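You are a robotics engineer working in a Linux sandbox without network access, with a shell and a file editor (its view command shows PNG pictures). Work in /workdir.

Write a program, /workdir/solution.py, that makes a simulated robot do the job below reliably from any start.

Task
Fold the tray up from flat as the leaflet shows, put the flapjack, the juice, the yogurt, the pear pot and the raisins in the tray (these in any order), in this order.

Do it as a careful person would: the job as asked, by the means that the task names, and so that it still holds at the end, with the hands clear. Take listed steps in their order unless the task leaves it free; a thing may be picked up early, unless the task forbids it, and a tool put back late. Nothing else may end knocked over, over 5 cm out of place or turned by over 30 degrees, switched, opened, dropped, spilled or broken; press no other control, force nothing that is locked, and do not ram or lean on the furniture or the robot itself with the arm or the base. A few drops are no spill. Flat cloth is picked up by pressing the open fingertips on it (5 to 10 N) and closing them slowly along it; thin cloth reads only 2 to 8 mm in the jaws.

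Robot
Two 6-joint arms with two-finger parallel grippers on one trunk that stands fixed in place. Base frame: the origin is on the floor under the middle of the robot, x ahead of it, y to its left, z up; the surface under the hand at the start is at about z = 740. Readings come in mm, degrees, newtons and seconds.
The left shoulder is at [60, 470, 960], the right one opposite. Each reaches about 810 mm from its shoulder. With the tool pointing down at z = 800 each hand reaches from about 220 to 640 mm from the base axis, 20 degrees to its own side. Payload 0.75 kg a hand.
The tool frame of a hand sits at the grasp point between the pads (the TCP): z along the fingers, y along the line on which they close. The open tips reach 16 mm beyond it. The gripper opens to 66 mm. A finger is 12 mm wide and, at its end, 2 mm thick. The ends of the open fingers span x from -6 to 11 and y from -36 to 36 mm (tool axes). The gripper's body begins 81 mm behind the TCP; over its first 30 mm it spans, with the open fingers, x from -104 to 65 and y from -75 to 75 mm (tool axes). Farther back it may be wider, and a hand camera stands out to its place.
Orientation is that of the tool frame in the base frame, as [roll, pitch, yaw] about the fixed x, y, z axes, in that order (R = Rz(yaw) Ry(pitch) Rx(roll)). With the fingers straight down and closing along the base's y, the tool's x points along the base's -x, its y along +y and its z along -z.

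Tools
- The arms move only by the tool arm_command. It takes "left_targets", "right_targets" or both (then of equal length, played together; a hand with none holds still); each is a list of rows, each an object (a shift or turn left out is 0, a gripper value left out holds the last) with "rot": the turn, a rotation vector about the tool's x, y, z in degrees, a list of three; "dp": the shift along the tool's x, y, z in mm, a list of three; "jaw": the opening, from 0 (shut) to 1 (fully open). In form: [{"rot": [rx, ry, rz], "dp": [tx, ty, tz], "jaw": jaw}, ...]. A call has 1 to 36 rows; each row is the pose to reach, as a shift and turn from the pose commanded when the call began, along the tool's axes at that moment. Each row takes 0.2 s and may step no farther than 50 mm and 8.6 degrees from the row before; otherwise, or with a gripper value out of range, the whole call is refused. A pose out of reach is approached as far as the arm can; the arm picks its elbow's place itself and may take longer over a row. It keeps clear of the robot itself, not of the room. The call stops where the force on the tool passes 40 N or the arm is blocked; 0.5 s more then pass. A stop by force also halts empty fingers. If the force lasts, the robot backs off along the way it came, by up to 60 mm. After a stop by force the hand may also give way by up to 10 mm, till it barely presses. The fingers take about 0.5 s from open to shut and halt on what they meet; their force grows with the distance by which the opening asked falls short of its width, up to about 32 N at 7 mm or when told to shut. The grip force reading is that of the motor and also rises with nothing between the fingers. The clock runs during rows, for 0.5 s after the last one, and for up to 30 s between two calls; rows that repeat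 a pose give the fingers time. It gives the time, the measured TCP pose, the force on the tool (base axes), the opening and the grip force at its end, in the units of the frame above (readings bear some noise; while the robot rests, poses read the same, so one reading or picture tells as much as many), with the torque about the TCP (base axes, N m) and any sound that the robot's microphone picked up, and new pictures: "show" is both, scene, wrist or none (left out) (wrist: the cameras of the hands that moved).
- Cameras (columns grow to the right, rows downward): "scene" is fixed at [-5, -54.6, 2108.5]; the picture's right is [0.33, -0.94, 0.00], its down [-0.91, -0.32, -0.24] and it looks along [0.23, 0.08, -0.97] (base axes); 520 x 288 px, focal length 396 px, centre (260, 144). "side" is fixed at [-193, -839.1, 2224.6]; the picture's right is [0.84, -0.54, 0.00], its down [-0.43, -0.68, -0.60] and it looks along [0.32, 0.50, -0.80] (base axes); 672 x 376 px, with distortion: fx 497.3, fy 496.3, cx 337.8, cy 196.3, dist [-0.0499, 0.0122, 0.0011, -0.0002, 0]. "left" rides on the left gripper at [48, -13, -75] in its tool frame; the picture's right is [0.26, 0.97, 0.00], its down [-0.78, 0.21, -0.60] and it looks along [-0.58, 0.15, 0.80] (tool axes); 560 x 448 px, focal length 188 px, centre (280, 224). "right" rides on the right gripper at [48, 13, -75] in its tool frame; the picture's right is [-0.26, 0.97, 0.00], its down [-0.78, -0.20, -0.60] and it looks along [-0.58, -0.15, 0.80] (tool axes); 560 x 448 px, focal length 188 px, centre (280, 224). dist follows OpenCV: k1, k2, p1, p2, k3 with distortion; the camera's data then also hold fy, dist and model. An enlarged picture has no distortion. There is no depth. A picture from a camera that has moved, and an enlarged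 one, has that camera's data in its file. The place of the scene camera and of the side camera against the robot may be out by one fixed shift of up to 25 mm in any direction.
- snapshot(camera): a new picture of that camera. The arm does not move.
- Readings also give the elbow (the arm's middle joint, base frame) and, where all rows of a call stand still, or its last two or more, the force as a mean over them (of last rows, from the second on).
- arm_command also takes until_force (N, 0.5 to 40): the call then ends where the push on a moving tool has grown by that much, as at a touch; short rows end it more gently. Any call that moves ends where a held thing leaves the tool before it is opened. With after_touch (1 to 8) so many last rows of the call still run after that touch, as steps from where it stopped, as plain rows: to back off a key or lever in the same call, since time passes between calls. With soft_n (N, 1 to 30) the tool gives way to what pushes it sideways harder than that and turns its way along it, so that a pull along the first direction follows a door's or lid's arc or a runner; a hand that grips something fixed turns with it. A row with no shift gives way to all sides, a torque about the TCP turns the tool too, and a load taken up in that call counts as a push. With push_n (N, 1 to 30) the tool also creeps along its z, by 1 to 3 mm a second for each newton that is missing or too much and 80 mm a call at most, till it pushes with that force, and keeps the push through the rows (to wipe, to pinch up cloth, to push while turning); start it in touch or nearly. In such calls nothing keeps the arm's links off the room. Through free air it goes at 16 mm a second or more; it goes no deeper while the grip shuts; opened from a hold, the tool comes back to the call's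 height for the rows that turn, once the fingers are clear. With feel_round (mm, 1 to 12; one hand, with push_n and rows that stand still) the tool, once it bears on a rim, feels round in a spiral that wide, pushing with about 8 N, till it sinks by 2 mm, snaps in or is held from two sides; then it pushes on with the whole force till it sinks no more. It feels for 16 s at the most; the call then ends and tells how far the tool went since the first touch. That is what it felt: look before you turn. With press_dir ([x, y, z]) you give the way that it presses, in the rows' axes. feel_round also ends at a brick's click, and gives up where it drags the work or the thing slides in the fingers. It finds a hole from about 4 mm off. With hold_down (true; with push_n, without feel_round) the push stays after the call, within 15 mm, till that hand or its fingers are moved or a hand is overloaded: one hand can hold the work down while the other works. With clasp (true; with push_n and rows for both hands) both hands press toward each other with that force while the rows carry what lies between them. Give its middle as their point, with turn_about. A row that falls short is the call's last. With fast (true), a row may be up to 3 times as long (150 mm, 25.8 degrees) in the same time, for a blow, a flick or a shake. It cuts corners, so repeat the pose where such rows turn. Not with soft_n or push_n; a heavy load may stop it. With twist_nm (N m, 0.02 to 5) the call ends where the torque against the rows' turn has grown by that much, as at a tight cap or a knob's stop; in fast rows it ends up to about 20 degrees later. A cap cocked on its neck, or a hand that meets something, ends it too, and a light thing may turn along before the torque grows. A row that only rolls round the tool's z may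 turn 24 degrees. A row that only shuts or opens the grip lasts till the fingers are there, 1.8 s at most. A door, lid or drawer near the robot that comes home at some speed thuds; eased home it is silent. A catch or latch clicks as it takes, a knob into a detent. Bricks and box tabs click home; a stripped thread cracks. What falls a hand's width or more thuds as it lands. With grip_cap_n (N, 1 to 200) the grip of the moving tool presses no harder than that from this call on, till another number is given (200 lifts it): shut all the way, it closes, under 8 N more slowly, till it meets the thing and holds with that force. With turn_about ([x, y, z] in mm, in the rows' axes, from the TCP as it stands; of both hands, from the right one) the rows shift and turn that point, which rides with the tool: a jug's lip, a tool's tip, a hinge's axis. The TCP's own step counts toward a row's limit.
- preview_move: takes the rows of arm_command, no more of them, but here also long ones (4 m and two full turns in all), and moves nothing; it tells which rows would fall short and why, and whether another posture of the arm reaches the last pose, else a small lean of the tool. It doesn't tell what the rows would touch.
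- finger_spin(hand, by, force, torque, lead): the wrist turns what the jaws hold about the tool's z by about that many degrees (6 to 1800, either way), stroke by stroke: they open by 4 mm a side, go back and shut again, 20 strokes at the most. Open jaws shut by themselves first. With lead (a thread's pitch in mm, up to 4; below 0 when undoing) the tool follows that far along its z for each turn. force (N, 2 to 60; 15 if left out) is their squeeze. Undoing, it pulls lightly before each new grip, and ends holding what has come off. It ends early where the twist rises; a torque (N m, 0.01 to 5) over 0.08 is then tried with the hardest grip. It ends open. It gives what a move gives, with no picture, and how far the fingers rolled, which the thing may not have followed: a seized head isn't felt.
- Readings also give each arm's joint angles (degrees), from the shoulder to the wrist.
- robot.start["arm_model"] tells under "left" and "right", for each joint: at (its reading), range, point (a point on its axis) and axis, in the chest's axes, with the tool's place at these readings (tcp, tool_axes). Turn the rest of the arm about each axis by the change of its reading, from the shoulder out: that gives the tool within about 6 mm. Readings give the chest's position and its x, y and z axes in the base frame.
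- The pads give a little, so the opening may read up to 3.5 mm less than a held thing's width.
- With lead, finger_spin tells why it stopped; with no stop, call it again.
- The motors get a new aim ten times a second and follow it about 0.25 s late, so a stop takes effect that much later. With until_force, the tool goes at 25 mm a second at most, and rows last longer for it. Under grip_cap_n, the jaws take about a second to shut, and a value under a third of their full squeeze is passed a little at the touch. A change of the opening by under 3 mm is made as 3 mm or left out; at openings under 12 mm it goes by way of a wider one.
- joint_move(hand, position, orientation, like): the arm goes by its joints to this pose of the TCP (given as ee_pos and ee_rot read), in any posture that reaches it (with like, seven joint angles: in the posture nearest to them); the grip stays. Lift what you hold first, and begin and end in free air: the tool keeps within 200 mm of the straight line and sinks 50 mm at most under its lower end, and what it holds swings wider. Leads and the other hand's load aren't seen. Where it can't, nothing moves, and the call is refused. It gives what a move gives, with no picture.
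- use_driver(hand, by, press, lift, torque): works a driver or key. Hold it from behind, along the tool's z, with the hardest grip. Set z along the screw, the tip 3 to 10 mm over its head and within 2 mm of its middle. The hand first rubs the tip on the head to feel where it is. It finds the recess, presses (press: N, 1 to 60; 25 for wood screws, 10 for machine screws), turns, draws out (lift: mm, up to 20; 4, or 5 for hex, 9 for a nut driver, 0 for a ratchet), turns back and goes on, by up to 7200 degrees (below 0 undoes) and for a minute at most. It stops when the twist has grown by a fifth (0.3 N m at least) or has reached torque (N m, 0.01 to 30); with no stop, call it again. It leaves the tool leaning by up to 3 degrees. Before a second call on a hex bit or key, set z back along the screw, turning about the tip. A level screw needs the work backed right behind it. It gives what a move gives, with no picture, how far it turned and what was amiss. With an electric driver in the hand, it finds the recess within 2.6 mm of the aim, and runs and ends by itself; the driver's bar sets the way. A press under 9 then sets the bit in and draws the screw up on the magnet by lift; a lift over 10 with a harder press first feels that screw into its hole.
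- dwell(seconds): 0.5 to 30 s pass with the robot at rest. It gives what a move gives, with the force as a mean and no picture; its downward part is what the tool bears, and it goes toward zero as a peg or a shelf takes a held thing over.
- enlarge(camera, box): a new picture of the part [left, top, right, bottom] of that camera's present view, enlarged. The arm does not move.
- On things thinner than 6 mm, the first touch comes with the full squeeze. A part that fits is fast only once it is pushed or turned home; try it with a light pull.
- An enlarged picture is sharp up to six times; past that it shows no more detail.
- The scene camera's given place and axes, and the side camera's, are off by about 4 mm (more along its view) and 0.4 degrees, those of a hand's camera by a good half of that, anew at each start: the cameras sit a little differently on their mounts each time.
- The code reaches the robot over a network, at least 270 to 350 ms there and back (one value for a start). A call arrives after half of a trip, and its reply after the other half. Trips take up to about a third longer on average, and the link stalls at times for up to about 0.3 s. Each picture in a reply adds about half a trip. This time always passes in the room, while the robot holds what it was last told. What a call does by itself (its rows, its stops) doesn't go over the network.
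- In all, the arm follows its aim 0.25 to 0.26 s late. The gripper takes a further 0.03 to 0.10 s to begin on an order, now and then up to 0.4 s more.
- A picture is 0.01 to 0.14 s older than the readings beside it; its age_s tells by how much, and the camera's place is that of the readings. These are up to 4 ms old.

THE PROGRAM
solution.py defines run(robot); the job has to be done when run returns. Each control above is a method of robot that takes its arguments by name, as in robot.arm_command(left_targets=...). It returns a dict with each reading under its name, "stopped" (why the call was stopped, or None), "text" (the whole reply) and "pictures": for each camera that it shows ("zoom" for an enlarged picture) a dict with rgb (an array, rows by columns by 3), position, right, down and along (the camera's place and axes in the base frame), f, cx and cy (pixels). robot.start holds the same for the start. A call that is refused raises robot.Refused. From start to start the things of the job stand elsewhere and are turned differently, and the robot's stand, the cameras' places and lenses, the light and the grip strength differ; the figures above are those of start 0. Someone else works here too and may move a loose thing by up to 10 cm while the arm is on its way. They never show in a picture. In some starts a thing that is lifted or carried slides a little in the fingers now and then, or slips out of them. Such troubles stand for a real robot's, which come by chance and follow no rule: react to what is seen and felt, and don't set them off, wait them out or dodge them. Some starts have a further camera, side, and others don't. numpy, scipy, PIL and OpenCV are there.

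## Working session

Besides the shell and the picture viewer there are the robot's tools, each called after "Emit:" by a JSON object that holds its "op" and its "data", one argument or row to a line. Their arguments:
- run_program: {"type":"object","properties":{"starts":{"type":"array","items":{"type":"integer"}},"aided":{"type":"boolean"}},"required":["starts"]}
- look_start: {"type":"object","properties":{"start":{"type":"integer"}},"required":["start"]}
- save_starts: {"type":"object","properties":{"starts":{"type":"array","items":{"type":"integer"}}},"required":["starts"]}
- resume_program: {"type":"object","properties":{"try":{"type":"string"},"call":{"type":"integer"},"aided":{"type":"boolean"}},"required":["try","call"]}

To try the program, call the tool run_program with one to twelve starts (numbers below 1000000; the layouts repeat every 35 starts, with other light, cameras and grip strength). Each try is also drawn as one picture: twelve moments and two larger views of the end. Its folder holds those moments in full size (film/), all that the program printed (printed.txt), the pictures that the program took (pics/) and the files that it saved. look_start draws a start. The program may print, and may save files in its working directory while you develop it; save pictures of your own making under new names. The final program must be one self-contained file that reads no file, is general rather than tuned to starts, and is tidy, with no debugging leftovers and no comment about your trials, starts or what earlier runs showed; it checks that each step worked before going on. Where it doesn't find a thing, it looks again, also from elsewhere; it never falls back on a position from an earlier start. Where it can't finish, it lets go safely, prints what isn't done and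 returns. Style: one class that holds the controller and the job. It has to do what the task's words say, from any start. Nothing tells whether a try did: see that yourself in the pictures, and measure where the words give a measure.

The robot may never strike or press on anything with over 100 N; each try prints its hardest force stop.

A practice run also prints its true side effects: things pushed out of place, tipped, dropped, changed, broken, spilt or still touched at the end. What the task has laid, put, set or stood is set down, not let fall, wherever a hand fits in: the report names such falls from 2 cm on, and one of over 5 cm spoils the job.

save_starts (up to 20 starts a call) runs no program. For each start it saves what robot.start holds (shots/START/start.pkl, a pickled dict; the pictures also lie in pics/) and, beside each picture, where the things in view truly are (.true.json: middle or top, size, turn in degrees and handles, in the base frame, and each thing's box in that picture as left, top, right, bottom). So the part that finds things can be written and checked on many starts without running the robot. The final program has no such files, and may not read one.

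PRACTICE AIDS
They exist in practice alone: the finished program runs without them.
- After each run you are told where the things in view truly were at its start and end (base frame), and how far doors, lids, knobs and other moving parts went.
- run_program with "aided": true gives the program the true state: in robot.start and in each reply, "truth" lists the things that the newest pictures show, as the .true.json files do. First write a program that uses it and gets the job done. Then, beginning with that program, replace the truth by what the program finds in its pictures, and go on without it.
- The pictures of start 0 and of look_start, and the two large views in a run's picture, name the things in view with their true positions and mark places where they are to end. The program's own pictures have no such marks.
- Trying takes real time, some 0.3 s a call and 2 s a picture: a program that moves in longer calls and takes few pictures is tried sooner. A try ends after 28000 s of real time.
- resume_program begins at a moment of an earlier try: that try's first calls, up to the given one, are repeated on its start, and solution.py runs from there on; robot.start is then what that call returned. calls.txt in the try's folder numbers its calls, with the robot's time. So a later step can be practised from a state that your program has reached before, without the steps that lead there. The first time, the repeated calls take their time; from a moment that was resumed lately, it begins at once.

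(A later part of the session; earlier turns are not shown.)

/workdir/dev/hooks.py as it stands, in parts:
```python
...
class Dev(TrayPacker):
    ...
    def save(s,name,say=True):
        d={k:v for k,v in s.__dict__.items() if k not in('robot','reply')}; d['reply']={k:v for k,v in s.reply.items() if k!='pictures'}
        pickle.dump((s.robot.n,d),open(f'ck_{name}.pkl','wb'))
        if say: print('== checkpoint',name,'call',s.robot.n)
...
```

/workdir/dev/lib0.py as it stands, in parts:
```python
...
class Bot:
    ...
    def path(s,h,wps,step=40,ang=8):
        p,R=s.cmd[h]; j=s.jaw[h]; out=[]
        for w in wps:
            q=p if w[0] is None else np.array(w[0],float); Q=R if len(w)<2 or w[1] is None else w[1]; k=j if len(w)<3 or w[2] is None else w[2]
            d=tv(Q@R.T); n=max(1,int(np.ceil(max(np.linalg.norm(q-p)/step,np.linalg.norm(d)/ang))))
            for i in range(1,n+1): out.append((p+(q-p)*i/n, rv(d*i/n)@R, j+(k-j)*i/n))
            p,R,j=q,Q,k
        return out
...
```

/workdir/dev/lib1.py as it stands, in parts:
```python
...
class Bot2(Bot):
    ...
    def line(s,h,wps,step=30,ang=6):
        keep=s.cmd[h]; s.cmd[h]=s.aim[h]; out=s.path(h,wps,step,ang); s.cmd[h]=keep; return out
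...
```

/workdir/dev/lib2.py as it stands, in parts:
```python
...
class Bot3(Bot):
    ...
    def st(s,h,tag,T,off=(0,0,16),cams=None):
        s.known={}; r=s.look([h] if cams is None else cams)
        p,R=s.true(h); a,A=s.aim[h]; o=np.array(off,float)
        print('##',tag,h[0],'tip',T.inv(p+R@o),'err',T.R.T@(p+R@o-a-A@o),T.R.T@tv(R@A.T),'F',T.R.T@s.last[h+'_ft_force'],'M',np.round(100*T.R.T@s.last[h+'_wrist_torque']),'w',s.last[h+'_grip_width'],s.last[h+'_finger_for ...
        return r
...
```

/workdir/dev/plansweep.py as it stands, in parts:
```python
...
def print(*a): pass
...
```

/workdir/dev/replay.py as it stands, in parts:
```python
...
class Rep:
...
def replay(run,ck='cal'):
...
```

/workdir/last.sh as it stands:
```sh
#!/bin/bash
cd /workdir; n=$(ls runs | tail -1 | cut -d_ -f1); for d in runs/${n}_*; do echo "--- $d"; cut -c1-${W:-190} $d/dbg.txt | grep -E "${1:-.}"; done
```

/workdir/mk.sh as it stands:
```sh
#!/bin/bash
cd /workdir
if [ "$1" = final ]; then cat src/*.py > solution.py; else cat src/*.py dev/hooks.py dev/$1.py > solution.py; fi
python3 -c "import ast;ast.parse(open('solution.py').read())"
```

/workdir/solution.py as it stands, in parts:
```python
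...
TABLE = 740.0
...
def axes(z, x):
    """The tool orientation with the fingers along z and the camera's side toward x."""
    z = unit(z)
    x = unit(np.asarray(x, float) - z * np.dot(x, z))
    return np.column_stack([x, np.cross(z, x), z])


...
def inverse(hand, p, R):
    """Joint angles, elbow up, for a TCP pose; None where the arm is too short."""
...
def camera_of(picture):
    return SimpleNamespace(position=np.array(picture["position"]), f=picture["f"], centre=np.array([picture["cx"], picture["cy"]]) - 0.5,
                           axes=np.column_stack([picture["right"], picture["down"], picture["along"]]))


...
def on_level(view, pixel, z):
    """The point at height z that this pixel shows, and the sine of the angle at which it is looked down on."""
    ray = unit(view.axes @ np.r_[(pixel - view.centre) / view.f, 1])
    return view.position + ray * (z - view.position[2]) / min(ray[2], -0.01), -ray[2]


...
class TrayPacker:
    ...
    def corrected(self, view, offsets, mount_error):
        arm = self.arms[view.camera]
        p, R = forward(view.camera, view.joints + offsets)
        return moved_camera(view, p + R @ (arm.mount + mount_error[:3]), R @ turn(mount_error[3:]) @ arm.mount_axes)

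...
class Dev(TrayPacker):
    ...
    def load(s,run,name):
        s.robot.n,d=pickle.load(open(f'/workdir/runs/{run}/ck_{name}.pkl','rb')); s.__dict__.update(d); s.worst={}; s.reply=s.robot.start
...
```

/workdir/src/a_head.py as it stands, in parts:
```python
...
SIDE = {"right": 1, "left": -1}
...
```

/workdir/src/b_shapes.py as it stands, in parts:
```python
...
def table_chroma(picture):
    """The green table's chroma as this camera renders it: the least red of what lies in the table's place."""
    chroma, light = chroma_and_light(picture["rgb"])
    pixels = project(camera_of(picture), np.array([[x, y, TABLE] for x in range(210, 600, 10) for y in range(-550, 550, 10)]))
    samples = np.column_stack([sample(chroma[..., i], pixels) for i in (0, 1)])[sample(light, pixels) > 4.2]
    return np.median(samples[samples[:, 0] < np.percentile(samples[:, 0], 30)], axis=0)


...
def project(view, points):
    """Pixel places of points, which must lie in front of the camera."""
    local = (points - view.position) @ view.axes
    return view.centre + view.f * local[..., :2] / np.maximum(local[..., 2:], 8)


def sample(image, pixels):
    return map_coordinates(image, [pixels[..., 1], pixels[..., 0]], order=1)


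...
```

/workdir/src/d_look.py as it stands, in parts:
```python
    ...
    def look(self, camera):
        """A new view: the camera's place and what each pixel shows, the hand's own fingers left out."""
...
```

Emit:
{"op": "resume_program", "data": {
  "try": "059_start7",
  "call": 369,
  "aided": true
}}

```text
start 7: the program ran to its end; ended at 831 s after 29 calls; force stops 0; side effects: none; picture: runs/072_start7/film.png
truly, at the start (base frame, mm): tray middle [423.0, -91.0, 741.0], turned 72.0 degrees; flapjack middle [472.0, -526.0, 751.0], turned -112.0 degrees; tray inside top [419.0, -90.0, 743.0], turned 72.0 degrees; juice middle [259.0, 2.0, 792.0], turned 63.0 degrees; yogurt middle [494.0, -342.0, 783.0], turned 45.0 degrees; pear pot middle [297.0, -388.0, 764.0], turned -168.0 degrees; raisins middle [246.0, 323.0, 776.0], turned 156.0 degrees; tray left inner wall middle [362.0, -281.0, 741.0], turned to 0.0 degrees (shut 90.0, open 0.0); tray left wall top middle [371.0, -253.0, 741.0], turned to 0.0 degrees (shut 90.0, open 0.0); tray back wall middle [324.0, -60.0, 741.0], turned to 0.0 degrees (shut 90.0, open 0.0); tray left front ear middle [476.0, -260.0, 741.0], turned to 0.0 degrees (shut 90.0, open 0.0); tray left outer wall middle [380.0, -225.0, 741.0], turned to 0.0 degrees (shut 90.0, open 0.0); tray right back ear middle [370.0, 77.0, 741.0], turned to 0.0 degrees (shut 90.0, open 0.0); tray right outer wall middle [465.0, 42.0, 741.0], turned to 0.0 degrees (shut 90.0, open 0.0); tray left back ear middle [282.0, -198.0, 741.0], turned to 0.0 degrees (shut 90.0, open 0.0); tray right wall top middle [474.0, 70.0, 741.0], turned to 0.0 degrees (shut 90.0, open 0.0)
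truly, at the end (base frame, mm): tray middle [404.0, -31.0, 741.0], turned 92.0 degrees; flapjack middle [472.0, -526.0, 751.0], turned -112.0 degrees; tray inside top [400.0, -31.0, 743.0], turned 92.0 degrees; juice middle [359.0, 383.0, 792.0], turned 63.0 degrees; yogurt middle [339.0, -516.0, 783.0], turned 46.0 degrees; pear pot middle [297.0, -388.0, 764.0], turned -168.0 degrees; raisins middle [246.0, 323.0, 776.0], turned 156.0 degrees; tray right inner wall middle [401.0, 75.0, 768.0], turned to 85.9 degrees (shut 90.0, open 0.0); tray right outer wall middle [401.0, 82.0, 768.0], turned to 89.5 degrees (shut 90.0, open 0.0); tray right back ear middle [358.0, 78.0, 768.0], turned to 89.6 degrees (shut 90.0, open 0.0); tray right wall top middle [401.0, 79.0, 794.0], turned to 93.3 degrees (shut 90.0, open 0.0); tray right front ear middle [444.0, 80.0, 768.0], turned to 89.6 degrees (shut 90.0, open 0.0); tray front wall middle [482.0, -29.0, 768.0], turned to 87.8 degrees (shut 90.0, open 0.0); tray left front ear middle [451.0, -147.0, 768.0], turned to 77.6 degrees (shut 90.0, open 0.0); tray back wall middle [327.0, -33.0, 768.0], turned to 88.0 degrees (shut 90.0, open 0.0); tray left back ear middle [364.0, -149.0, 768.0], turned to 78.3 degrees (shut 90.0, open 0.0)
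truly, parts that move: tray left inner wall turns from 90 (shut) to 0 (open) degrees: 0 at the start, 0 to 0 on the way, 0 at the end; tray left wall top turns from 90 (shut) to 0 (open) degrees: 0 at the start, 0 to 0.2 on the way, 0.2 at the end; tray back wall turns from 90 (shut) to 0 (open) degrees: 0 at the start, 0 to 88 on the way, 88 at the end; tray left front ear turns from 90 (shut) to 0 (open) degrees: 0 at the start, 0 to 77.6 on the way, 77.6 at the end; tray left outer wall turns from 90 (shut) to 0 (open) degrees: 0 at the start, 0 to 0.1 on the way, 0.1 at the end; tray right back ear turns from 90 (shut) to 0 (open) degrees: 0 at the start, 0 to 90 on the way, 89.6 at the end; tray right outer wall turns from 90 (shut) to 0 (open) degrees: 0 at the start, 0 to 90.5 on the way, 89.5 at the end; tray left back ear turns from 90 (shut) to 0 (open) degrees: 0 at the start, 0 to 78.3 on the way, 78.3 at the end
```

```bash
cd /workdir; W=400 ./last.sh | sed -E "s/ (lbe|lfe)=[0-9]+//g" | tail -12
```

```text
381 over      r tip [-111.3   53.6   68. ] err [-0.2 -0.4 -2. ] F [ 6.3 -7.1  0.7] w 24.0 bw=84 fw=84 rbe=90 rfe=90 riw=119 row=90 rwt=61 ('|', 404, -32, 742, 92)
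383 over      r tip [-112.2   53.3   63.7] err [-1.1 -0.7 -0.3] F [-2.3  2.   2.2] w 24.0 bw=84 fw=84 rbe=90 rfe=90 riw=119 row=90 rwt=61 ('|', 404, -32, 742, 92)
385 press     r tip [-111.6   54.5   57.7] err [-0.5  0.5 -0.3] F [ 3.4 -0.1 16.3] w 24.0 bw=84 fw=84 rbe=90 rfe=90 riw=118 row=90 rwt=62 ('|', 404, -31, 742, 92)
386 press     l tip [113.2 -14.3   7.3] err [ 3.4 -4.3 -8.7] F [-1.8  2.1  5.8] w 9.0 bw=84 fw=84 rbe=90 rfe=90 riw=117 row=90 rwt=62 ('|', 404, -31, 742, 92)
15.10996757127613
388 press     r tip [-111.7   54.4   56.4] err [-0.5  0.4  1.4] F [ 0.1  1.5 25.3] w 24.0 bw=84 fw=84 rbe=90 rfe=90 riw=111 row=90 rwt=69 ('|', 404, -31, 742, 92)
389 press     l tip [113.4 -14.2   7.1] err [ 3.6 -4.2 -8.9] F [-1.9  1.4  7.8] w 9.0 bw=84 fw=84 rbe=90 rfe=90 riw=109 row=90 rwt=71 ('|', 404, -31, 742, 92)
   !! 392 heard: click, click
393 open      l tip [113.9 -14.1   7.4] err [ 4.1 -4.1 -8.6] F [-0.4  1.  -0.1] w 13.8 bw=88 fw=88 rbe=90 riw=88 row=90 rwt=92 ('|', 404, -31, 742, 92)
395 shut      l tip [113.8 -14.2   7.4] err [ 4.  -4.2 -8.6] F [-0.1  0.3  0.2] w 8.6 bw=88 fw=88 rbe=90 riw=86 row=90 rwt=95 ('|', 404, -31, 742, 92)
398 open      l tip [113.5 -14.1   7.5] err [ 3.7 -4.1 -8.5] F [ 0.1 -0.1  0. ] w 30.4 bw=88 fw=88 rbe=90 riw=86 row=90 rwt=93 ('|', 404, -31, 741, 92)
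{('roll', 'left'): array([122. ,  29.7, 161.5,  35.5,  40. , 130.1]), ('squeeze', 'left'): array([32. , 40. , 95.8, 20.9, 32.3, 76.9]), ('press_in', 'right'): array([  8.9,  40.9, 154.4,   9.1,  34.7,  21.9])}
```

```bash
cd /workdir && grep -h -B3 -A2 "passed its limit" runs/059_start{30,18}/dbg.txt | cut -c1-230
```

```text
130 dragged   l tip [134.1 -25.1   2.5] err [ 2.9 -9.7 -0.5] F [-7.4  6.4 11.4] w 3.4  
BLANK left meant [ 398.   -45.  -129.3] seen [396.4 -39.6] -128.6 [404.0, -40.0, 741.0] -129.0 t 222.8
DRAG right [ 198.1 -140.6  740. ] [ 369.3 -264.1  740. ] [-0.5  0.  -0.9] 0
   !! 139 stopped in row 20 (right hand): the force on the tool passed its limit at 40 N (the readings are from after the stop); the commanded pose is now the measured one
SETBACK a move ended early: stopped in row 20 (right hand): the force on the tool passed its limit at 40 N (the readings are from after the stop); the commanded pose is now the measured one
BLANK right meant [ 396.4  -39.6 -128.6] seen [434.5 -52.3] -109.5 [441.0, -53.0, 742.0] -110.0 t 244.5
DRAG left [588.8 107.9 740. ] [484.8 159.2 740. ] [ 0.5  0.  -0.9] 0
--
INSPECT left 378 [382.7 -35.9 -94.6] 0.65 [86 80 85 84 52 44 64] [390.0, -34.0] -95.0 [84 83 84 83 ? ? ?] t 777.7
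INSPECT left 384 [382.5 -36.3 -94.6] 0.66 [85 84 85 84 51 36 71] [390.0, -34.0] -95.0 [84 83 84 83 ? ? ?] t 790.3
STEP lock_end ('left',)
   !! 387 stopped in row 9 (left hand): the force on the tool passed its limit at 51 N (the readings are from after the stop); the commanded pose is now the measured one
SETBACK a move ended early: stopped in row 9 (left hand): the force on the tool passed its limit at 51 N (the readings are from after the stop); the commanded pose is now the measured one
INSPECT left 395 [383.3 -38.8 -95.2] 0.68 [83 84 83 84 51 36 63] [391.0, -37.0] -95.0 [82 82 83 82 ? ? 59] t 812.8
INSPECT left 407 [380.8 -41.5 -95.3] 0.63 [84 78 84 84 50 37 63] [389.0, -39.0] -95.0 [82 82 83 82 ? ? 59] t 836.0
--
563 low       l tip [101.7  -5.9   8.7] err [-1.3 -5.9 -2.3] F [ 4.1 -4.3  2.4] w 30.5 bw=84 fw=85 lbe=89 liw=109 low=88 lwt=47 rbe=78 rfe=80 
565 pinched   l tip [109.  -4.   6.] err [-0.8 -4.  -6. ] F [-7.5  4.2 -7.2] w 8.2 bw=84 fw=85 lbe=90 liw=122 low=90 lwt=57 rbe=78 rfe=80 
567 down      l tip [109.2  -3.8   6. ] err [ 0.2  0.2 -0. ] F [-6.7  7.8 33. ] w 8.2 bw=84 fw=85 lbe=90 liw=119 low=90 lwt=61 rbe=78 rfe=80 
   !! 568 stopped in row 2 (left hand): the force on the tool passed its limit at 40 N (the readings are from after the stop); the commanded pose is now the measured one
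SETBACK a move ended early: stopped in row 2 (left hand): the force on the tool passed its limit at 40 N (the readings are from after the stop); the commanded pose is now the measured one
INSPECT left 577 [396.9 -41.  -93.1] 0.75 [84 84 86 84 50 38 70] [393.0, -40.0] -93.0 [84 83 85 84 ? ? 73] t 1184.9
SETBACK a fold does not succeed (lock end, left hand)
```

```bash
cd /workdir && ls runs/059_start30/pics | awk -F_ '$1>120 && $1<190' | tr '\n' ' '; grep -E "BLANK|DRAG" runs/059_start30/dbg.txt; sed -n '134,146p' runs/059_start30/calls.txt | cut -c1-100
```

```text
134_right.json 134_right.png 136_right.json 136_right.png 139_right.json 139_right.png 151_right.json 151_right.png 158_left.json 158_left.png 163_left.json 163_left.png 173_right.json 173_right.png 180_left.json 180_left.png 185_left.json 185_left.png DRAG left [415.4 -48.  743. ] [442.3   9.2 743. ] [ 0.2 -0.2 -1. ] 0
BLANK left meant [ 398.   -45.  -129.3] seen [396.4 -39.6] -128.6 [404.0, -40.0, 741.0] -129.0 t 222.8
DRAG right [ 198.1 -140.6  740. ] [ 369.3 -264.1  740. ] [-0.5  0.  -0.9] 0
BLANK right meant [ 396.4  -39.6 -128.6] seen [434.5 -52.3] -109.5 [441.0, -53.0, 742.0] -110.0 t 244.5
DRAG left [588.8 107.9 740. ] [484.8 159.2 740. ] [ 0.5  0.  -0.9] 0
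BLANK left meant [407.8 -47.8 -90. ] seen [391.1 -39.1] -93.9 [398.0, -39.0, 742.0] -94.0 t 266.5
134 223.1 s snapshot
135 226.7 s joint_move
136 229.4 s joint_move
137 231.3 s arm_command
138 233.3 s arm_command
139 238.0 s arm_command
140 240.2 s arm_command
141 242.0 s arm_command
142 244.5 s joint_move
143 244.8 s snapshot
144 249.2 s joint_move
145 252.4 s joint_move
146 254.2 s arm_command
```

```bash
cd /workdir && cat > dev/mont.py <<'E'
import sys
from PIL import Image
ims=[Image.open(p).convert('RGB') for p in sys.argv[1:]]
w=max(i.width for i in ims); h=max(i.height for i in ims); c=min(len(ims),3 if len(ims)!=4 else 2)
W=Image.new('RGB',(w*c,h*((len(ims)+c-1)//c)))
for i,im in enumerate(ims): W.paste(im,((i%c)*w,(i//c)*h))
W.save('/workdir/v/a.png')
E
python3 dev/mont.py runs/059_start30/pics/{163_left,173_right}.png
```

```text
(no output)
```

View /workdir/v/a.png

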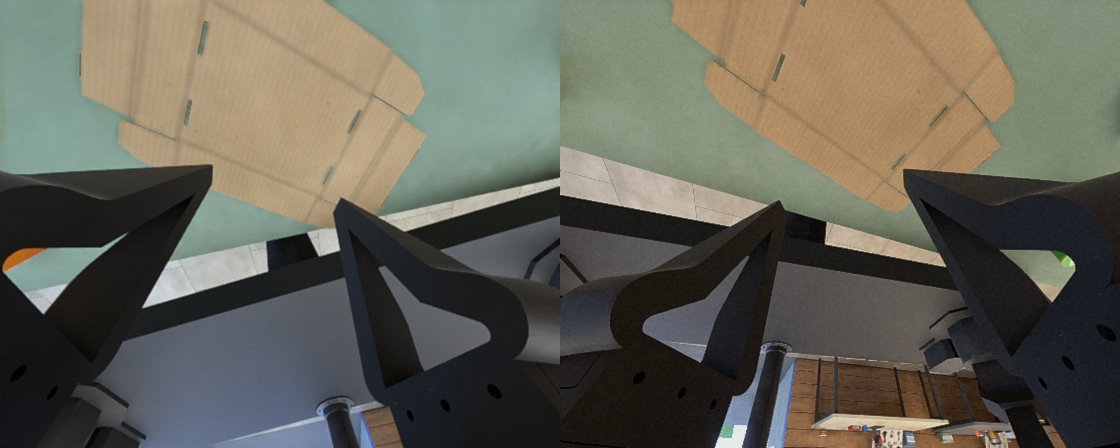

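```bash
cd /workdir && python3 - <<'E'
import pickle,glob,numpy as np
for f in sorted(glob.glob('runs/05[4-9]_*/ck_survey.pkl')):
    n,d=pickle.load(open(f,'rb')); print(f,d['bare'][:,0].min()-50, d['back'][np.abs(d['back'][:,1]+45)<230,0].min(), d['bare'][:,1].min(), d['bare'][:,1].max(), d['tray'].centre.round(), round(d['tray'].yaw))
E
./mk.sh final; python3 - <<'E'
import sys,json,pickle; sys.path.insert(0,'/workdir')
from solution import *
n,d=pickle.load(open('/workdir/runs/059_start30/ck_survey.pkl','rb'))
j=TrayPacker.__new__(TrayPacker); j.__dict__.update(d)
pic=json.load(open('/workdir/runs/059_start30/pics/163_left.json')); print(list(pic))
v=camera_of(pic); v.camera='left'; arm=j.arms['left']; R=v.axes@arm.mount_axes.T; v.joints=inverse('left',v.position-R@arm.mount,R); v=j.corrected(v,arm.offsets,arm.mount_error)
for px in((160,263),(280,236),(400,212),(550,182)): print(on_level(v,np.array(px),TABLE)[0].round())
E
cat dev/plansweep.py | head -50
```

```text
runs/054_start15/ck_survey.pkl 90.0 580.0 -800.0 560.0 [325. -89. 740.] -93
runs/054_start23/ck_survey.pkl 190.0 630.0 -800.0 540.0 [400. -77. 740.] -41
runs/054_start3/ck_survey.pkl 250.0 705.0 -800.0 540.0 [477. -33. 740.] -95
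runs/055_start13/ck_survey.pkl 150.0 695.0 -640.0 660.0 [486. -30. 740.] -88
runs/059_start18/ck_survey.pkl 150.0 620.0 -800.0 600.0 [ 301. -121.  740.] -61
runs/059_start30/ck_survey.pkl 150.0 620.0 -800.0 540.0 [ 371. -102.  740.] -129
runs/059_start32/ck_survey.pkl 130.0 565.0 -800.0 540.0 [ 280. -128.  740.] -73
runs/059_start7/ck_survey.pkl 170.0 820.0 -800.0 560.0 [415. -97. 740.] -108
['position', 'right', 'down', 'along', 'f', 'cx', 'cy', 'age_s']
[230. 225. 740.]
[213.   3. 740.]
[ 190. -220.  740.]
[ 161. -506.  740.]
exec(open('/workdir/dev/replay.py').read())
import json,builtins
P=builtins.print
def print(*a): pass
class Sim(TrayPacker):
    def carry(s,name,spots):
        t=time.time()
        try: pl=s.plan(name,spots)
        except Setback: s.log.append(f'{name[:2]}:FAIL'); raise
        g=pl.grasp; f=s.foods[name]; R=s.route(name,g,pl.middle,pl.spin)[-1][1]; f.position,f.R=pl.middle,R@g.R.T
        s.log.append(f"{name[:2]}:{g.hand[0]}{g.kind[2]}{'*' if g.opening<min(66,g.width+24) else ''}{'<' if np.linalg.norm(g.place[:2])>9 else ''}/{pl.cost:.0f}"); s.slow=max(s.slow,time.time()-t)
    def drag(s,hand,way,R,force): s.log.append('T' if force==9 else 'S')
    def find_blank(s,h): pass
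    def use(s,h): pass
def layout(n):
    T={}
    for f in glob.glob(f'/workdir/shots/{n}/pics/*.true.json'):
        d=json.load(open(f)); d=d if isinstance(d,list) else d.get('things',d)
        for t in d: T[t['name']]=t
    return T
for n in map(int,sys.argv[2:]) if sys.argv[2:] else range(35):
    rng=np.random.default_rng(n+100*int(sys.argv[1])); T=layout(n); r=Rep(); r.Refused=KeyError; r.start=pickle.load(open(f'/workdir/shots/{n}/start.pkl','rb')); j=Sim(r); j.log=[]; j.slow=0
    for h in SIDE: j.arms[h].offsets=rng.uniform(-1,1,6)*[2,1.5,1.8,4.5,4,4.5]
    j.tray=SimpleNamespace(folds={},locked=set()); j.set_tray([*T['tray']['centre'][:2],T['tray']['yaw']])
    j.foods={k:SimpleNamespace(position=np.array(T[k]['centre'])-[3,0,0],R=about_z(T[k].get('yaw',0))) for k in FOODS}
    j.back=np.c_[np.full(160,790),np.arange(-800,800,10)]
    j.bare=np.array([[x,y,TABLE] for x in range(240,700,20) for y in range(-600,600,20) if all(np.hypot(*(f.position[:2]-[x,y]))>70 for f in j.foods.values())])
    try:
        j.place_blank(); j.log.append('|'); j.tray.folds={('wall',1):90}; j.tray.locked=set(SIDE)
        for k in FOODS:
            with j.attempt(): j.carry(k,j.tray_spots(k))
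    except Setback as e: j.log.append(str(e))
    P(n,' '.join(j.log),round(j.slow),flush=True)
```

```bash
cd /workdir && python3 - <<'E'
import pickle,glob,numpy as np,cv2
ims=[]
for f in sorted(glob.glob('runs/05[4-9]_*/ck_survey.pkl')):
    n,d=pickle.load(open(f,'rb')); im=np.full((225,400,3),255,np.uint8)
    P=lambda p:(int(200-p[1]/4),int(225-p[0]/4))
    for p in d['bare']: cv2.circle(im,P(p),2,(0,160,0),-1)
    for k,fo in d['foods'].items(): cv2.circle(im,P(fo.position),6,(0,0,255),-1)
    cv2.circle(im,P(d['tray'].centre),6,(0,100,200),-1); cv2.line(im,P((172,-800)),P((172,800)),(0,0,0)); cv2.putText(im,f[5:17],(5,220),0,.5,(0,0,0)); cv2.rectangle(im,(0,0),(399,224),(0,0,0)); ims.append(im)
cv2.imwrite('v/a.png',np.vstack([np.hstack(ims[:4]),np.hstack(ims[4:8])]))
E
```

```text
(no output)
```

View /workdir/v/a.png

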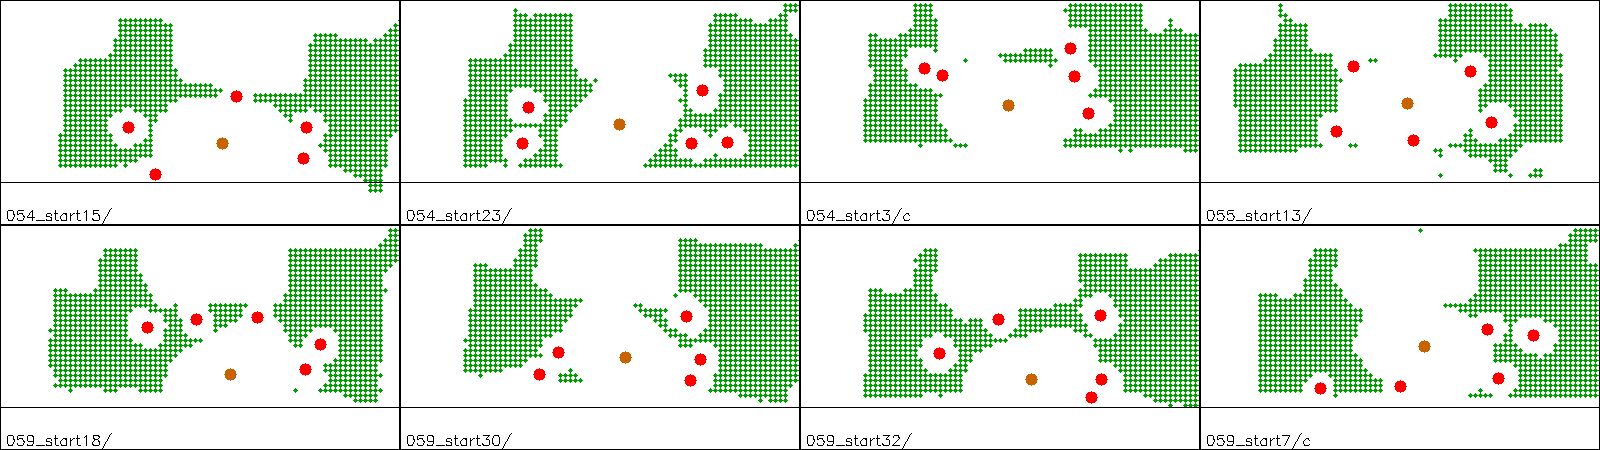

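```bash
cd /workdir && cat dev/replay.py dev/sub.py; ls data data/* | head -60; du -sh runs data; ls -la runs/*/log.pkl | awk '{print $5,$9}' | tr '\n' ' '; df -h . | tail -1
```

```text
import sys,glob,pickle,time
exec(''.join(open(f).read() for f in sorted(glob.glob('/workdir/src/*.py'))).replace('self.setup()','pass'))
np.set_printoptions(precision=1, suppress=True, linewidth=200, legacy="1.25")
class Rep:
    def snapshot(s,camera): return s.cur
def replay(run,ck='cal'):
    st,log=pickle.load(open(f'/workdir/runs/{run}/log.pkl','rb')); r=Rep(); r.start=st
    n,d=pickle.load(open(f'/workdir/runs/{run}/ck_{ck}.pkl','rb'))
    j=TrayPacker.__new__(TrayPacker); j.robot=r; j.__dict__.update(d); j.chroma={c:table_chroma(p) for c,p in st['pictures'].items()} if 'scene' in st.get('pictures',{}) else j.chroma; V=[]; T={}
    for n,k,kw,rep in log:
        T.update({t['name']:t for t in rep.get('truth',[])})
        if k=='snapshot' and kw['camera'] in SIDE:
            r.cur=rep; h=kw['camera']; j.arms[h].jaw=rep.get(h+'_grip_width',66); v=j.look(h); v.n=n; v.rgb=rep['pictures'][h]['rgb']; v.truth={t['name']:t for t in rep.get('truth',[])}; V.append(v)
    return j,V,T
def draw(v,parts,col=(255,255,0),im=None,k=2):
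    if im is None: im=cv2.resize(v.rgb,None,fx=k,fy=k,interpolation=cv2.INTER_CUBIC)
    for p in parts: cv2.polylines(im,[cv2.convexHull((((np.clip(project(v,p),-1e4,1e4)+.5)*k-.5)*16).astype(np.int32))],1,col,1,16,4)
    return im
def grid(ims,cols,f='/workdir/v/m.png'):
    while len(ims)%cols: ims.append(ims[0]*0)
    cv2.imwrite(f,np.vstack([np.hstack(ims[i:i+cols]) for i in range(0,len(ims),cols)])[...,::-1])
def sub(f,a,b):
    f='/workdir/'+f; s=open(f).read(); assert s.count(a)==1,(f,a,s.count(a)); open(f,'w').write(s.replace(a,b))
data/054_start15.pkl
data/054_start23.pkl
data/054_start3.pkl
data/055_start13.pkl

data:
054_start15.pkl
054_start23.pkl
054_start3.pkl
055_start13.pkl
2.6G	runs
105M	data
63279 runs/016_start31/log.pkl 115412 runs/017_start31/log.pkl 5 runs/018_start31/log.pkl 53226 runs/019_start31/log.pkl 33879 runs/020_start31/log.pkl 101608 runs/021_start31/log.pkl 111513 runs/022_start31/log.pkl 97281 runs/023_start31/log.pkl 246487 runs/024_start31/log.pkl 144056 runs/025_start31/log.pkl 140257 runs/026_start31/log.pkl 132660 runs/027_start31/log.pkl 110847 runs/028_start31/log.pkl 136746 runs/029_start31/log.pkl 67481 runs/030_start31/log.pkl 32355158 runs/045_start11/log.pkl 32356453 runs/045_start27/log.pkl 32356563 runs/045_start31/log.pkl 39909138 runs/046_start11/log.pkl 36884354 runs/046_start23/log.pkl 21766766 runs/047_start15/log.pkl 29324778 runs/047_start23/log.pkl 37035730 runs/047_start27/log.pkl 62131617 runs/048_start15/log.pkl 22825171 runs/048_start23/log.pkl 121792337 runs/048_start27/log.pkl 2872424 runs/050_start27/log.pkl 2872268 runs/051_start27/log.pkl 22070871 runs/052_start15/log.pkl 31895587 runs/052_start23/log.pkl 27361953 runs/052_start3/log.pkl 2720312 runs/053_start15/log.pkl 109891621 runs/054_start15/log.pkl 78891569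 runs/054_start23/log.pkl 69824995 runs/054_start3/log.pkl 271934869 runs/055_start13/log.pkl 40362663 runs/055_start30/log.pkl 40362262 runs/055_start32/log.pkl 1211077 runs/056_start13/log.pkl 455107 runs/057_start13/log.pkl 1982033 runs/058_start13/log.pkl 102956986 runs/059_start18/log.pkl 102202199 runs/059_start30/log.pkl 101440511 runs/059_start32/log.pkl 105226891 runs/059_start7/log.pkl 5339649 runs/060_start7/log.pkl 7562441 runs/061_start7/log.pkl 6820997 runs/062_start7/log.pkl 4553477 runs/063_start7/log.pkl 758497 runs/064_start7/log.pkl 758497 runs/065_start7/log.pkl 758497 runs/066_start7/log.pkl 758497 runs/067_start7/log.pkl 758497 runs/068_start7/log.pkl 2285499 runs/069_start7/log.pkl 2285498 runs/070_start7/log.pkl 2285498 runs/071_start7/log.pkl 2285420 runs/072_start7/log.pkl /dev/vda        252G  4.3G   77G   6% /
```

```bash
cd /workdir && cat > dev/m1.py <<'E'
exec(open('/workdir/dev/replay.py').read())
out={}
cells = np.dstack([*np.meshgrid(np.arange(0, 900, 5), np.arange(-800, 800, 5)), np.full((320, 180), TABLE)])
for f in sorted(glob.glob('runs/05[4-9]_*/ck_survey.pkl')):
    run=f.split('/')[1]; st,log=pickle.load(open(f'runs/{run}/log.pkl','rb')); r=Rep(); r.start=st; N,d=pickle.load(open(f,'rb'))
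    j=TrayPacker.__new__(TrayPacker); j.robot=r; j.__dict__.update(d); j.chroma={c:table_chroma(p) for c,p in st['pictures'].items()}
    S=[];O=[]
    for n,k,kw,rep in log:
        if n<=N and k=='snapshot' and kw['camera'] in SIDE:
            r.cur=rep; j.arms[kw['camera']].jaw=66; v=j.look(kw['camera']); front=(cells - v.position) @ v.axes[:, 2] > 50; uv=project(v,cells)
            S.append((sample(v.masks['table'],uv)>.7)*front); O.append((sample(v.open,uv)>.7)*front)
    out[run]=(np.array(S),np.array(O)); del log
pickle.dump(out,open('data/maps.pkl','wb'))
ims=[]
for run,(S,O) in out.items():
    r=S.sum(0)/np.maximum(O.sum(0),1); im=cv2.applyColorMap(np.uint8(r*255),cv2.COLORMAP_JET); im[S.sum(0)==0]=255; im[O.sum(0)==0]=128
    im=cv2.resize(im.transpose(1,0,2)[::-1,::-1],(400,225),interpolation=0); cv2.putText(im,run,(5,220),0,.5,(0,0,0)); cv2.rectangle(im,(0,0),(399,224),(0,0,0)); ims.append(im)
cv2.imwrite('v/a.png',np.vstack([np.hstack(ims[:4]),np.hstack(ims[4:8])]))
E
python3 dev/m1.py
```

```text
(no output)
```

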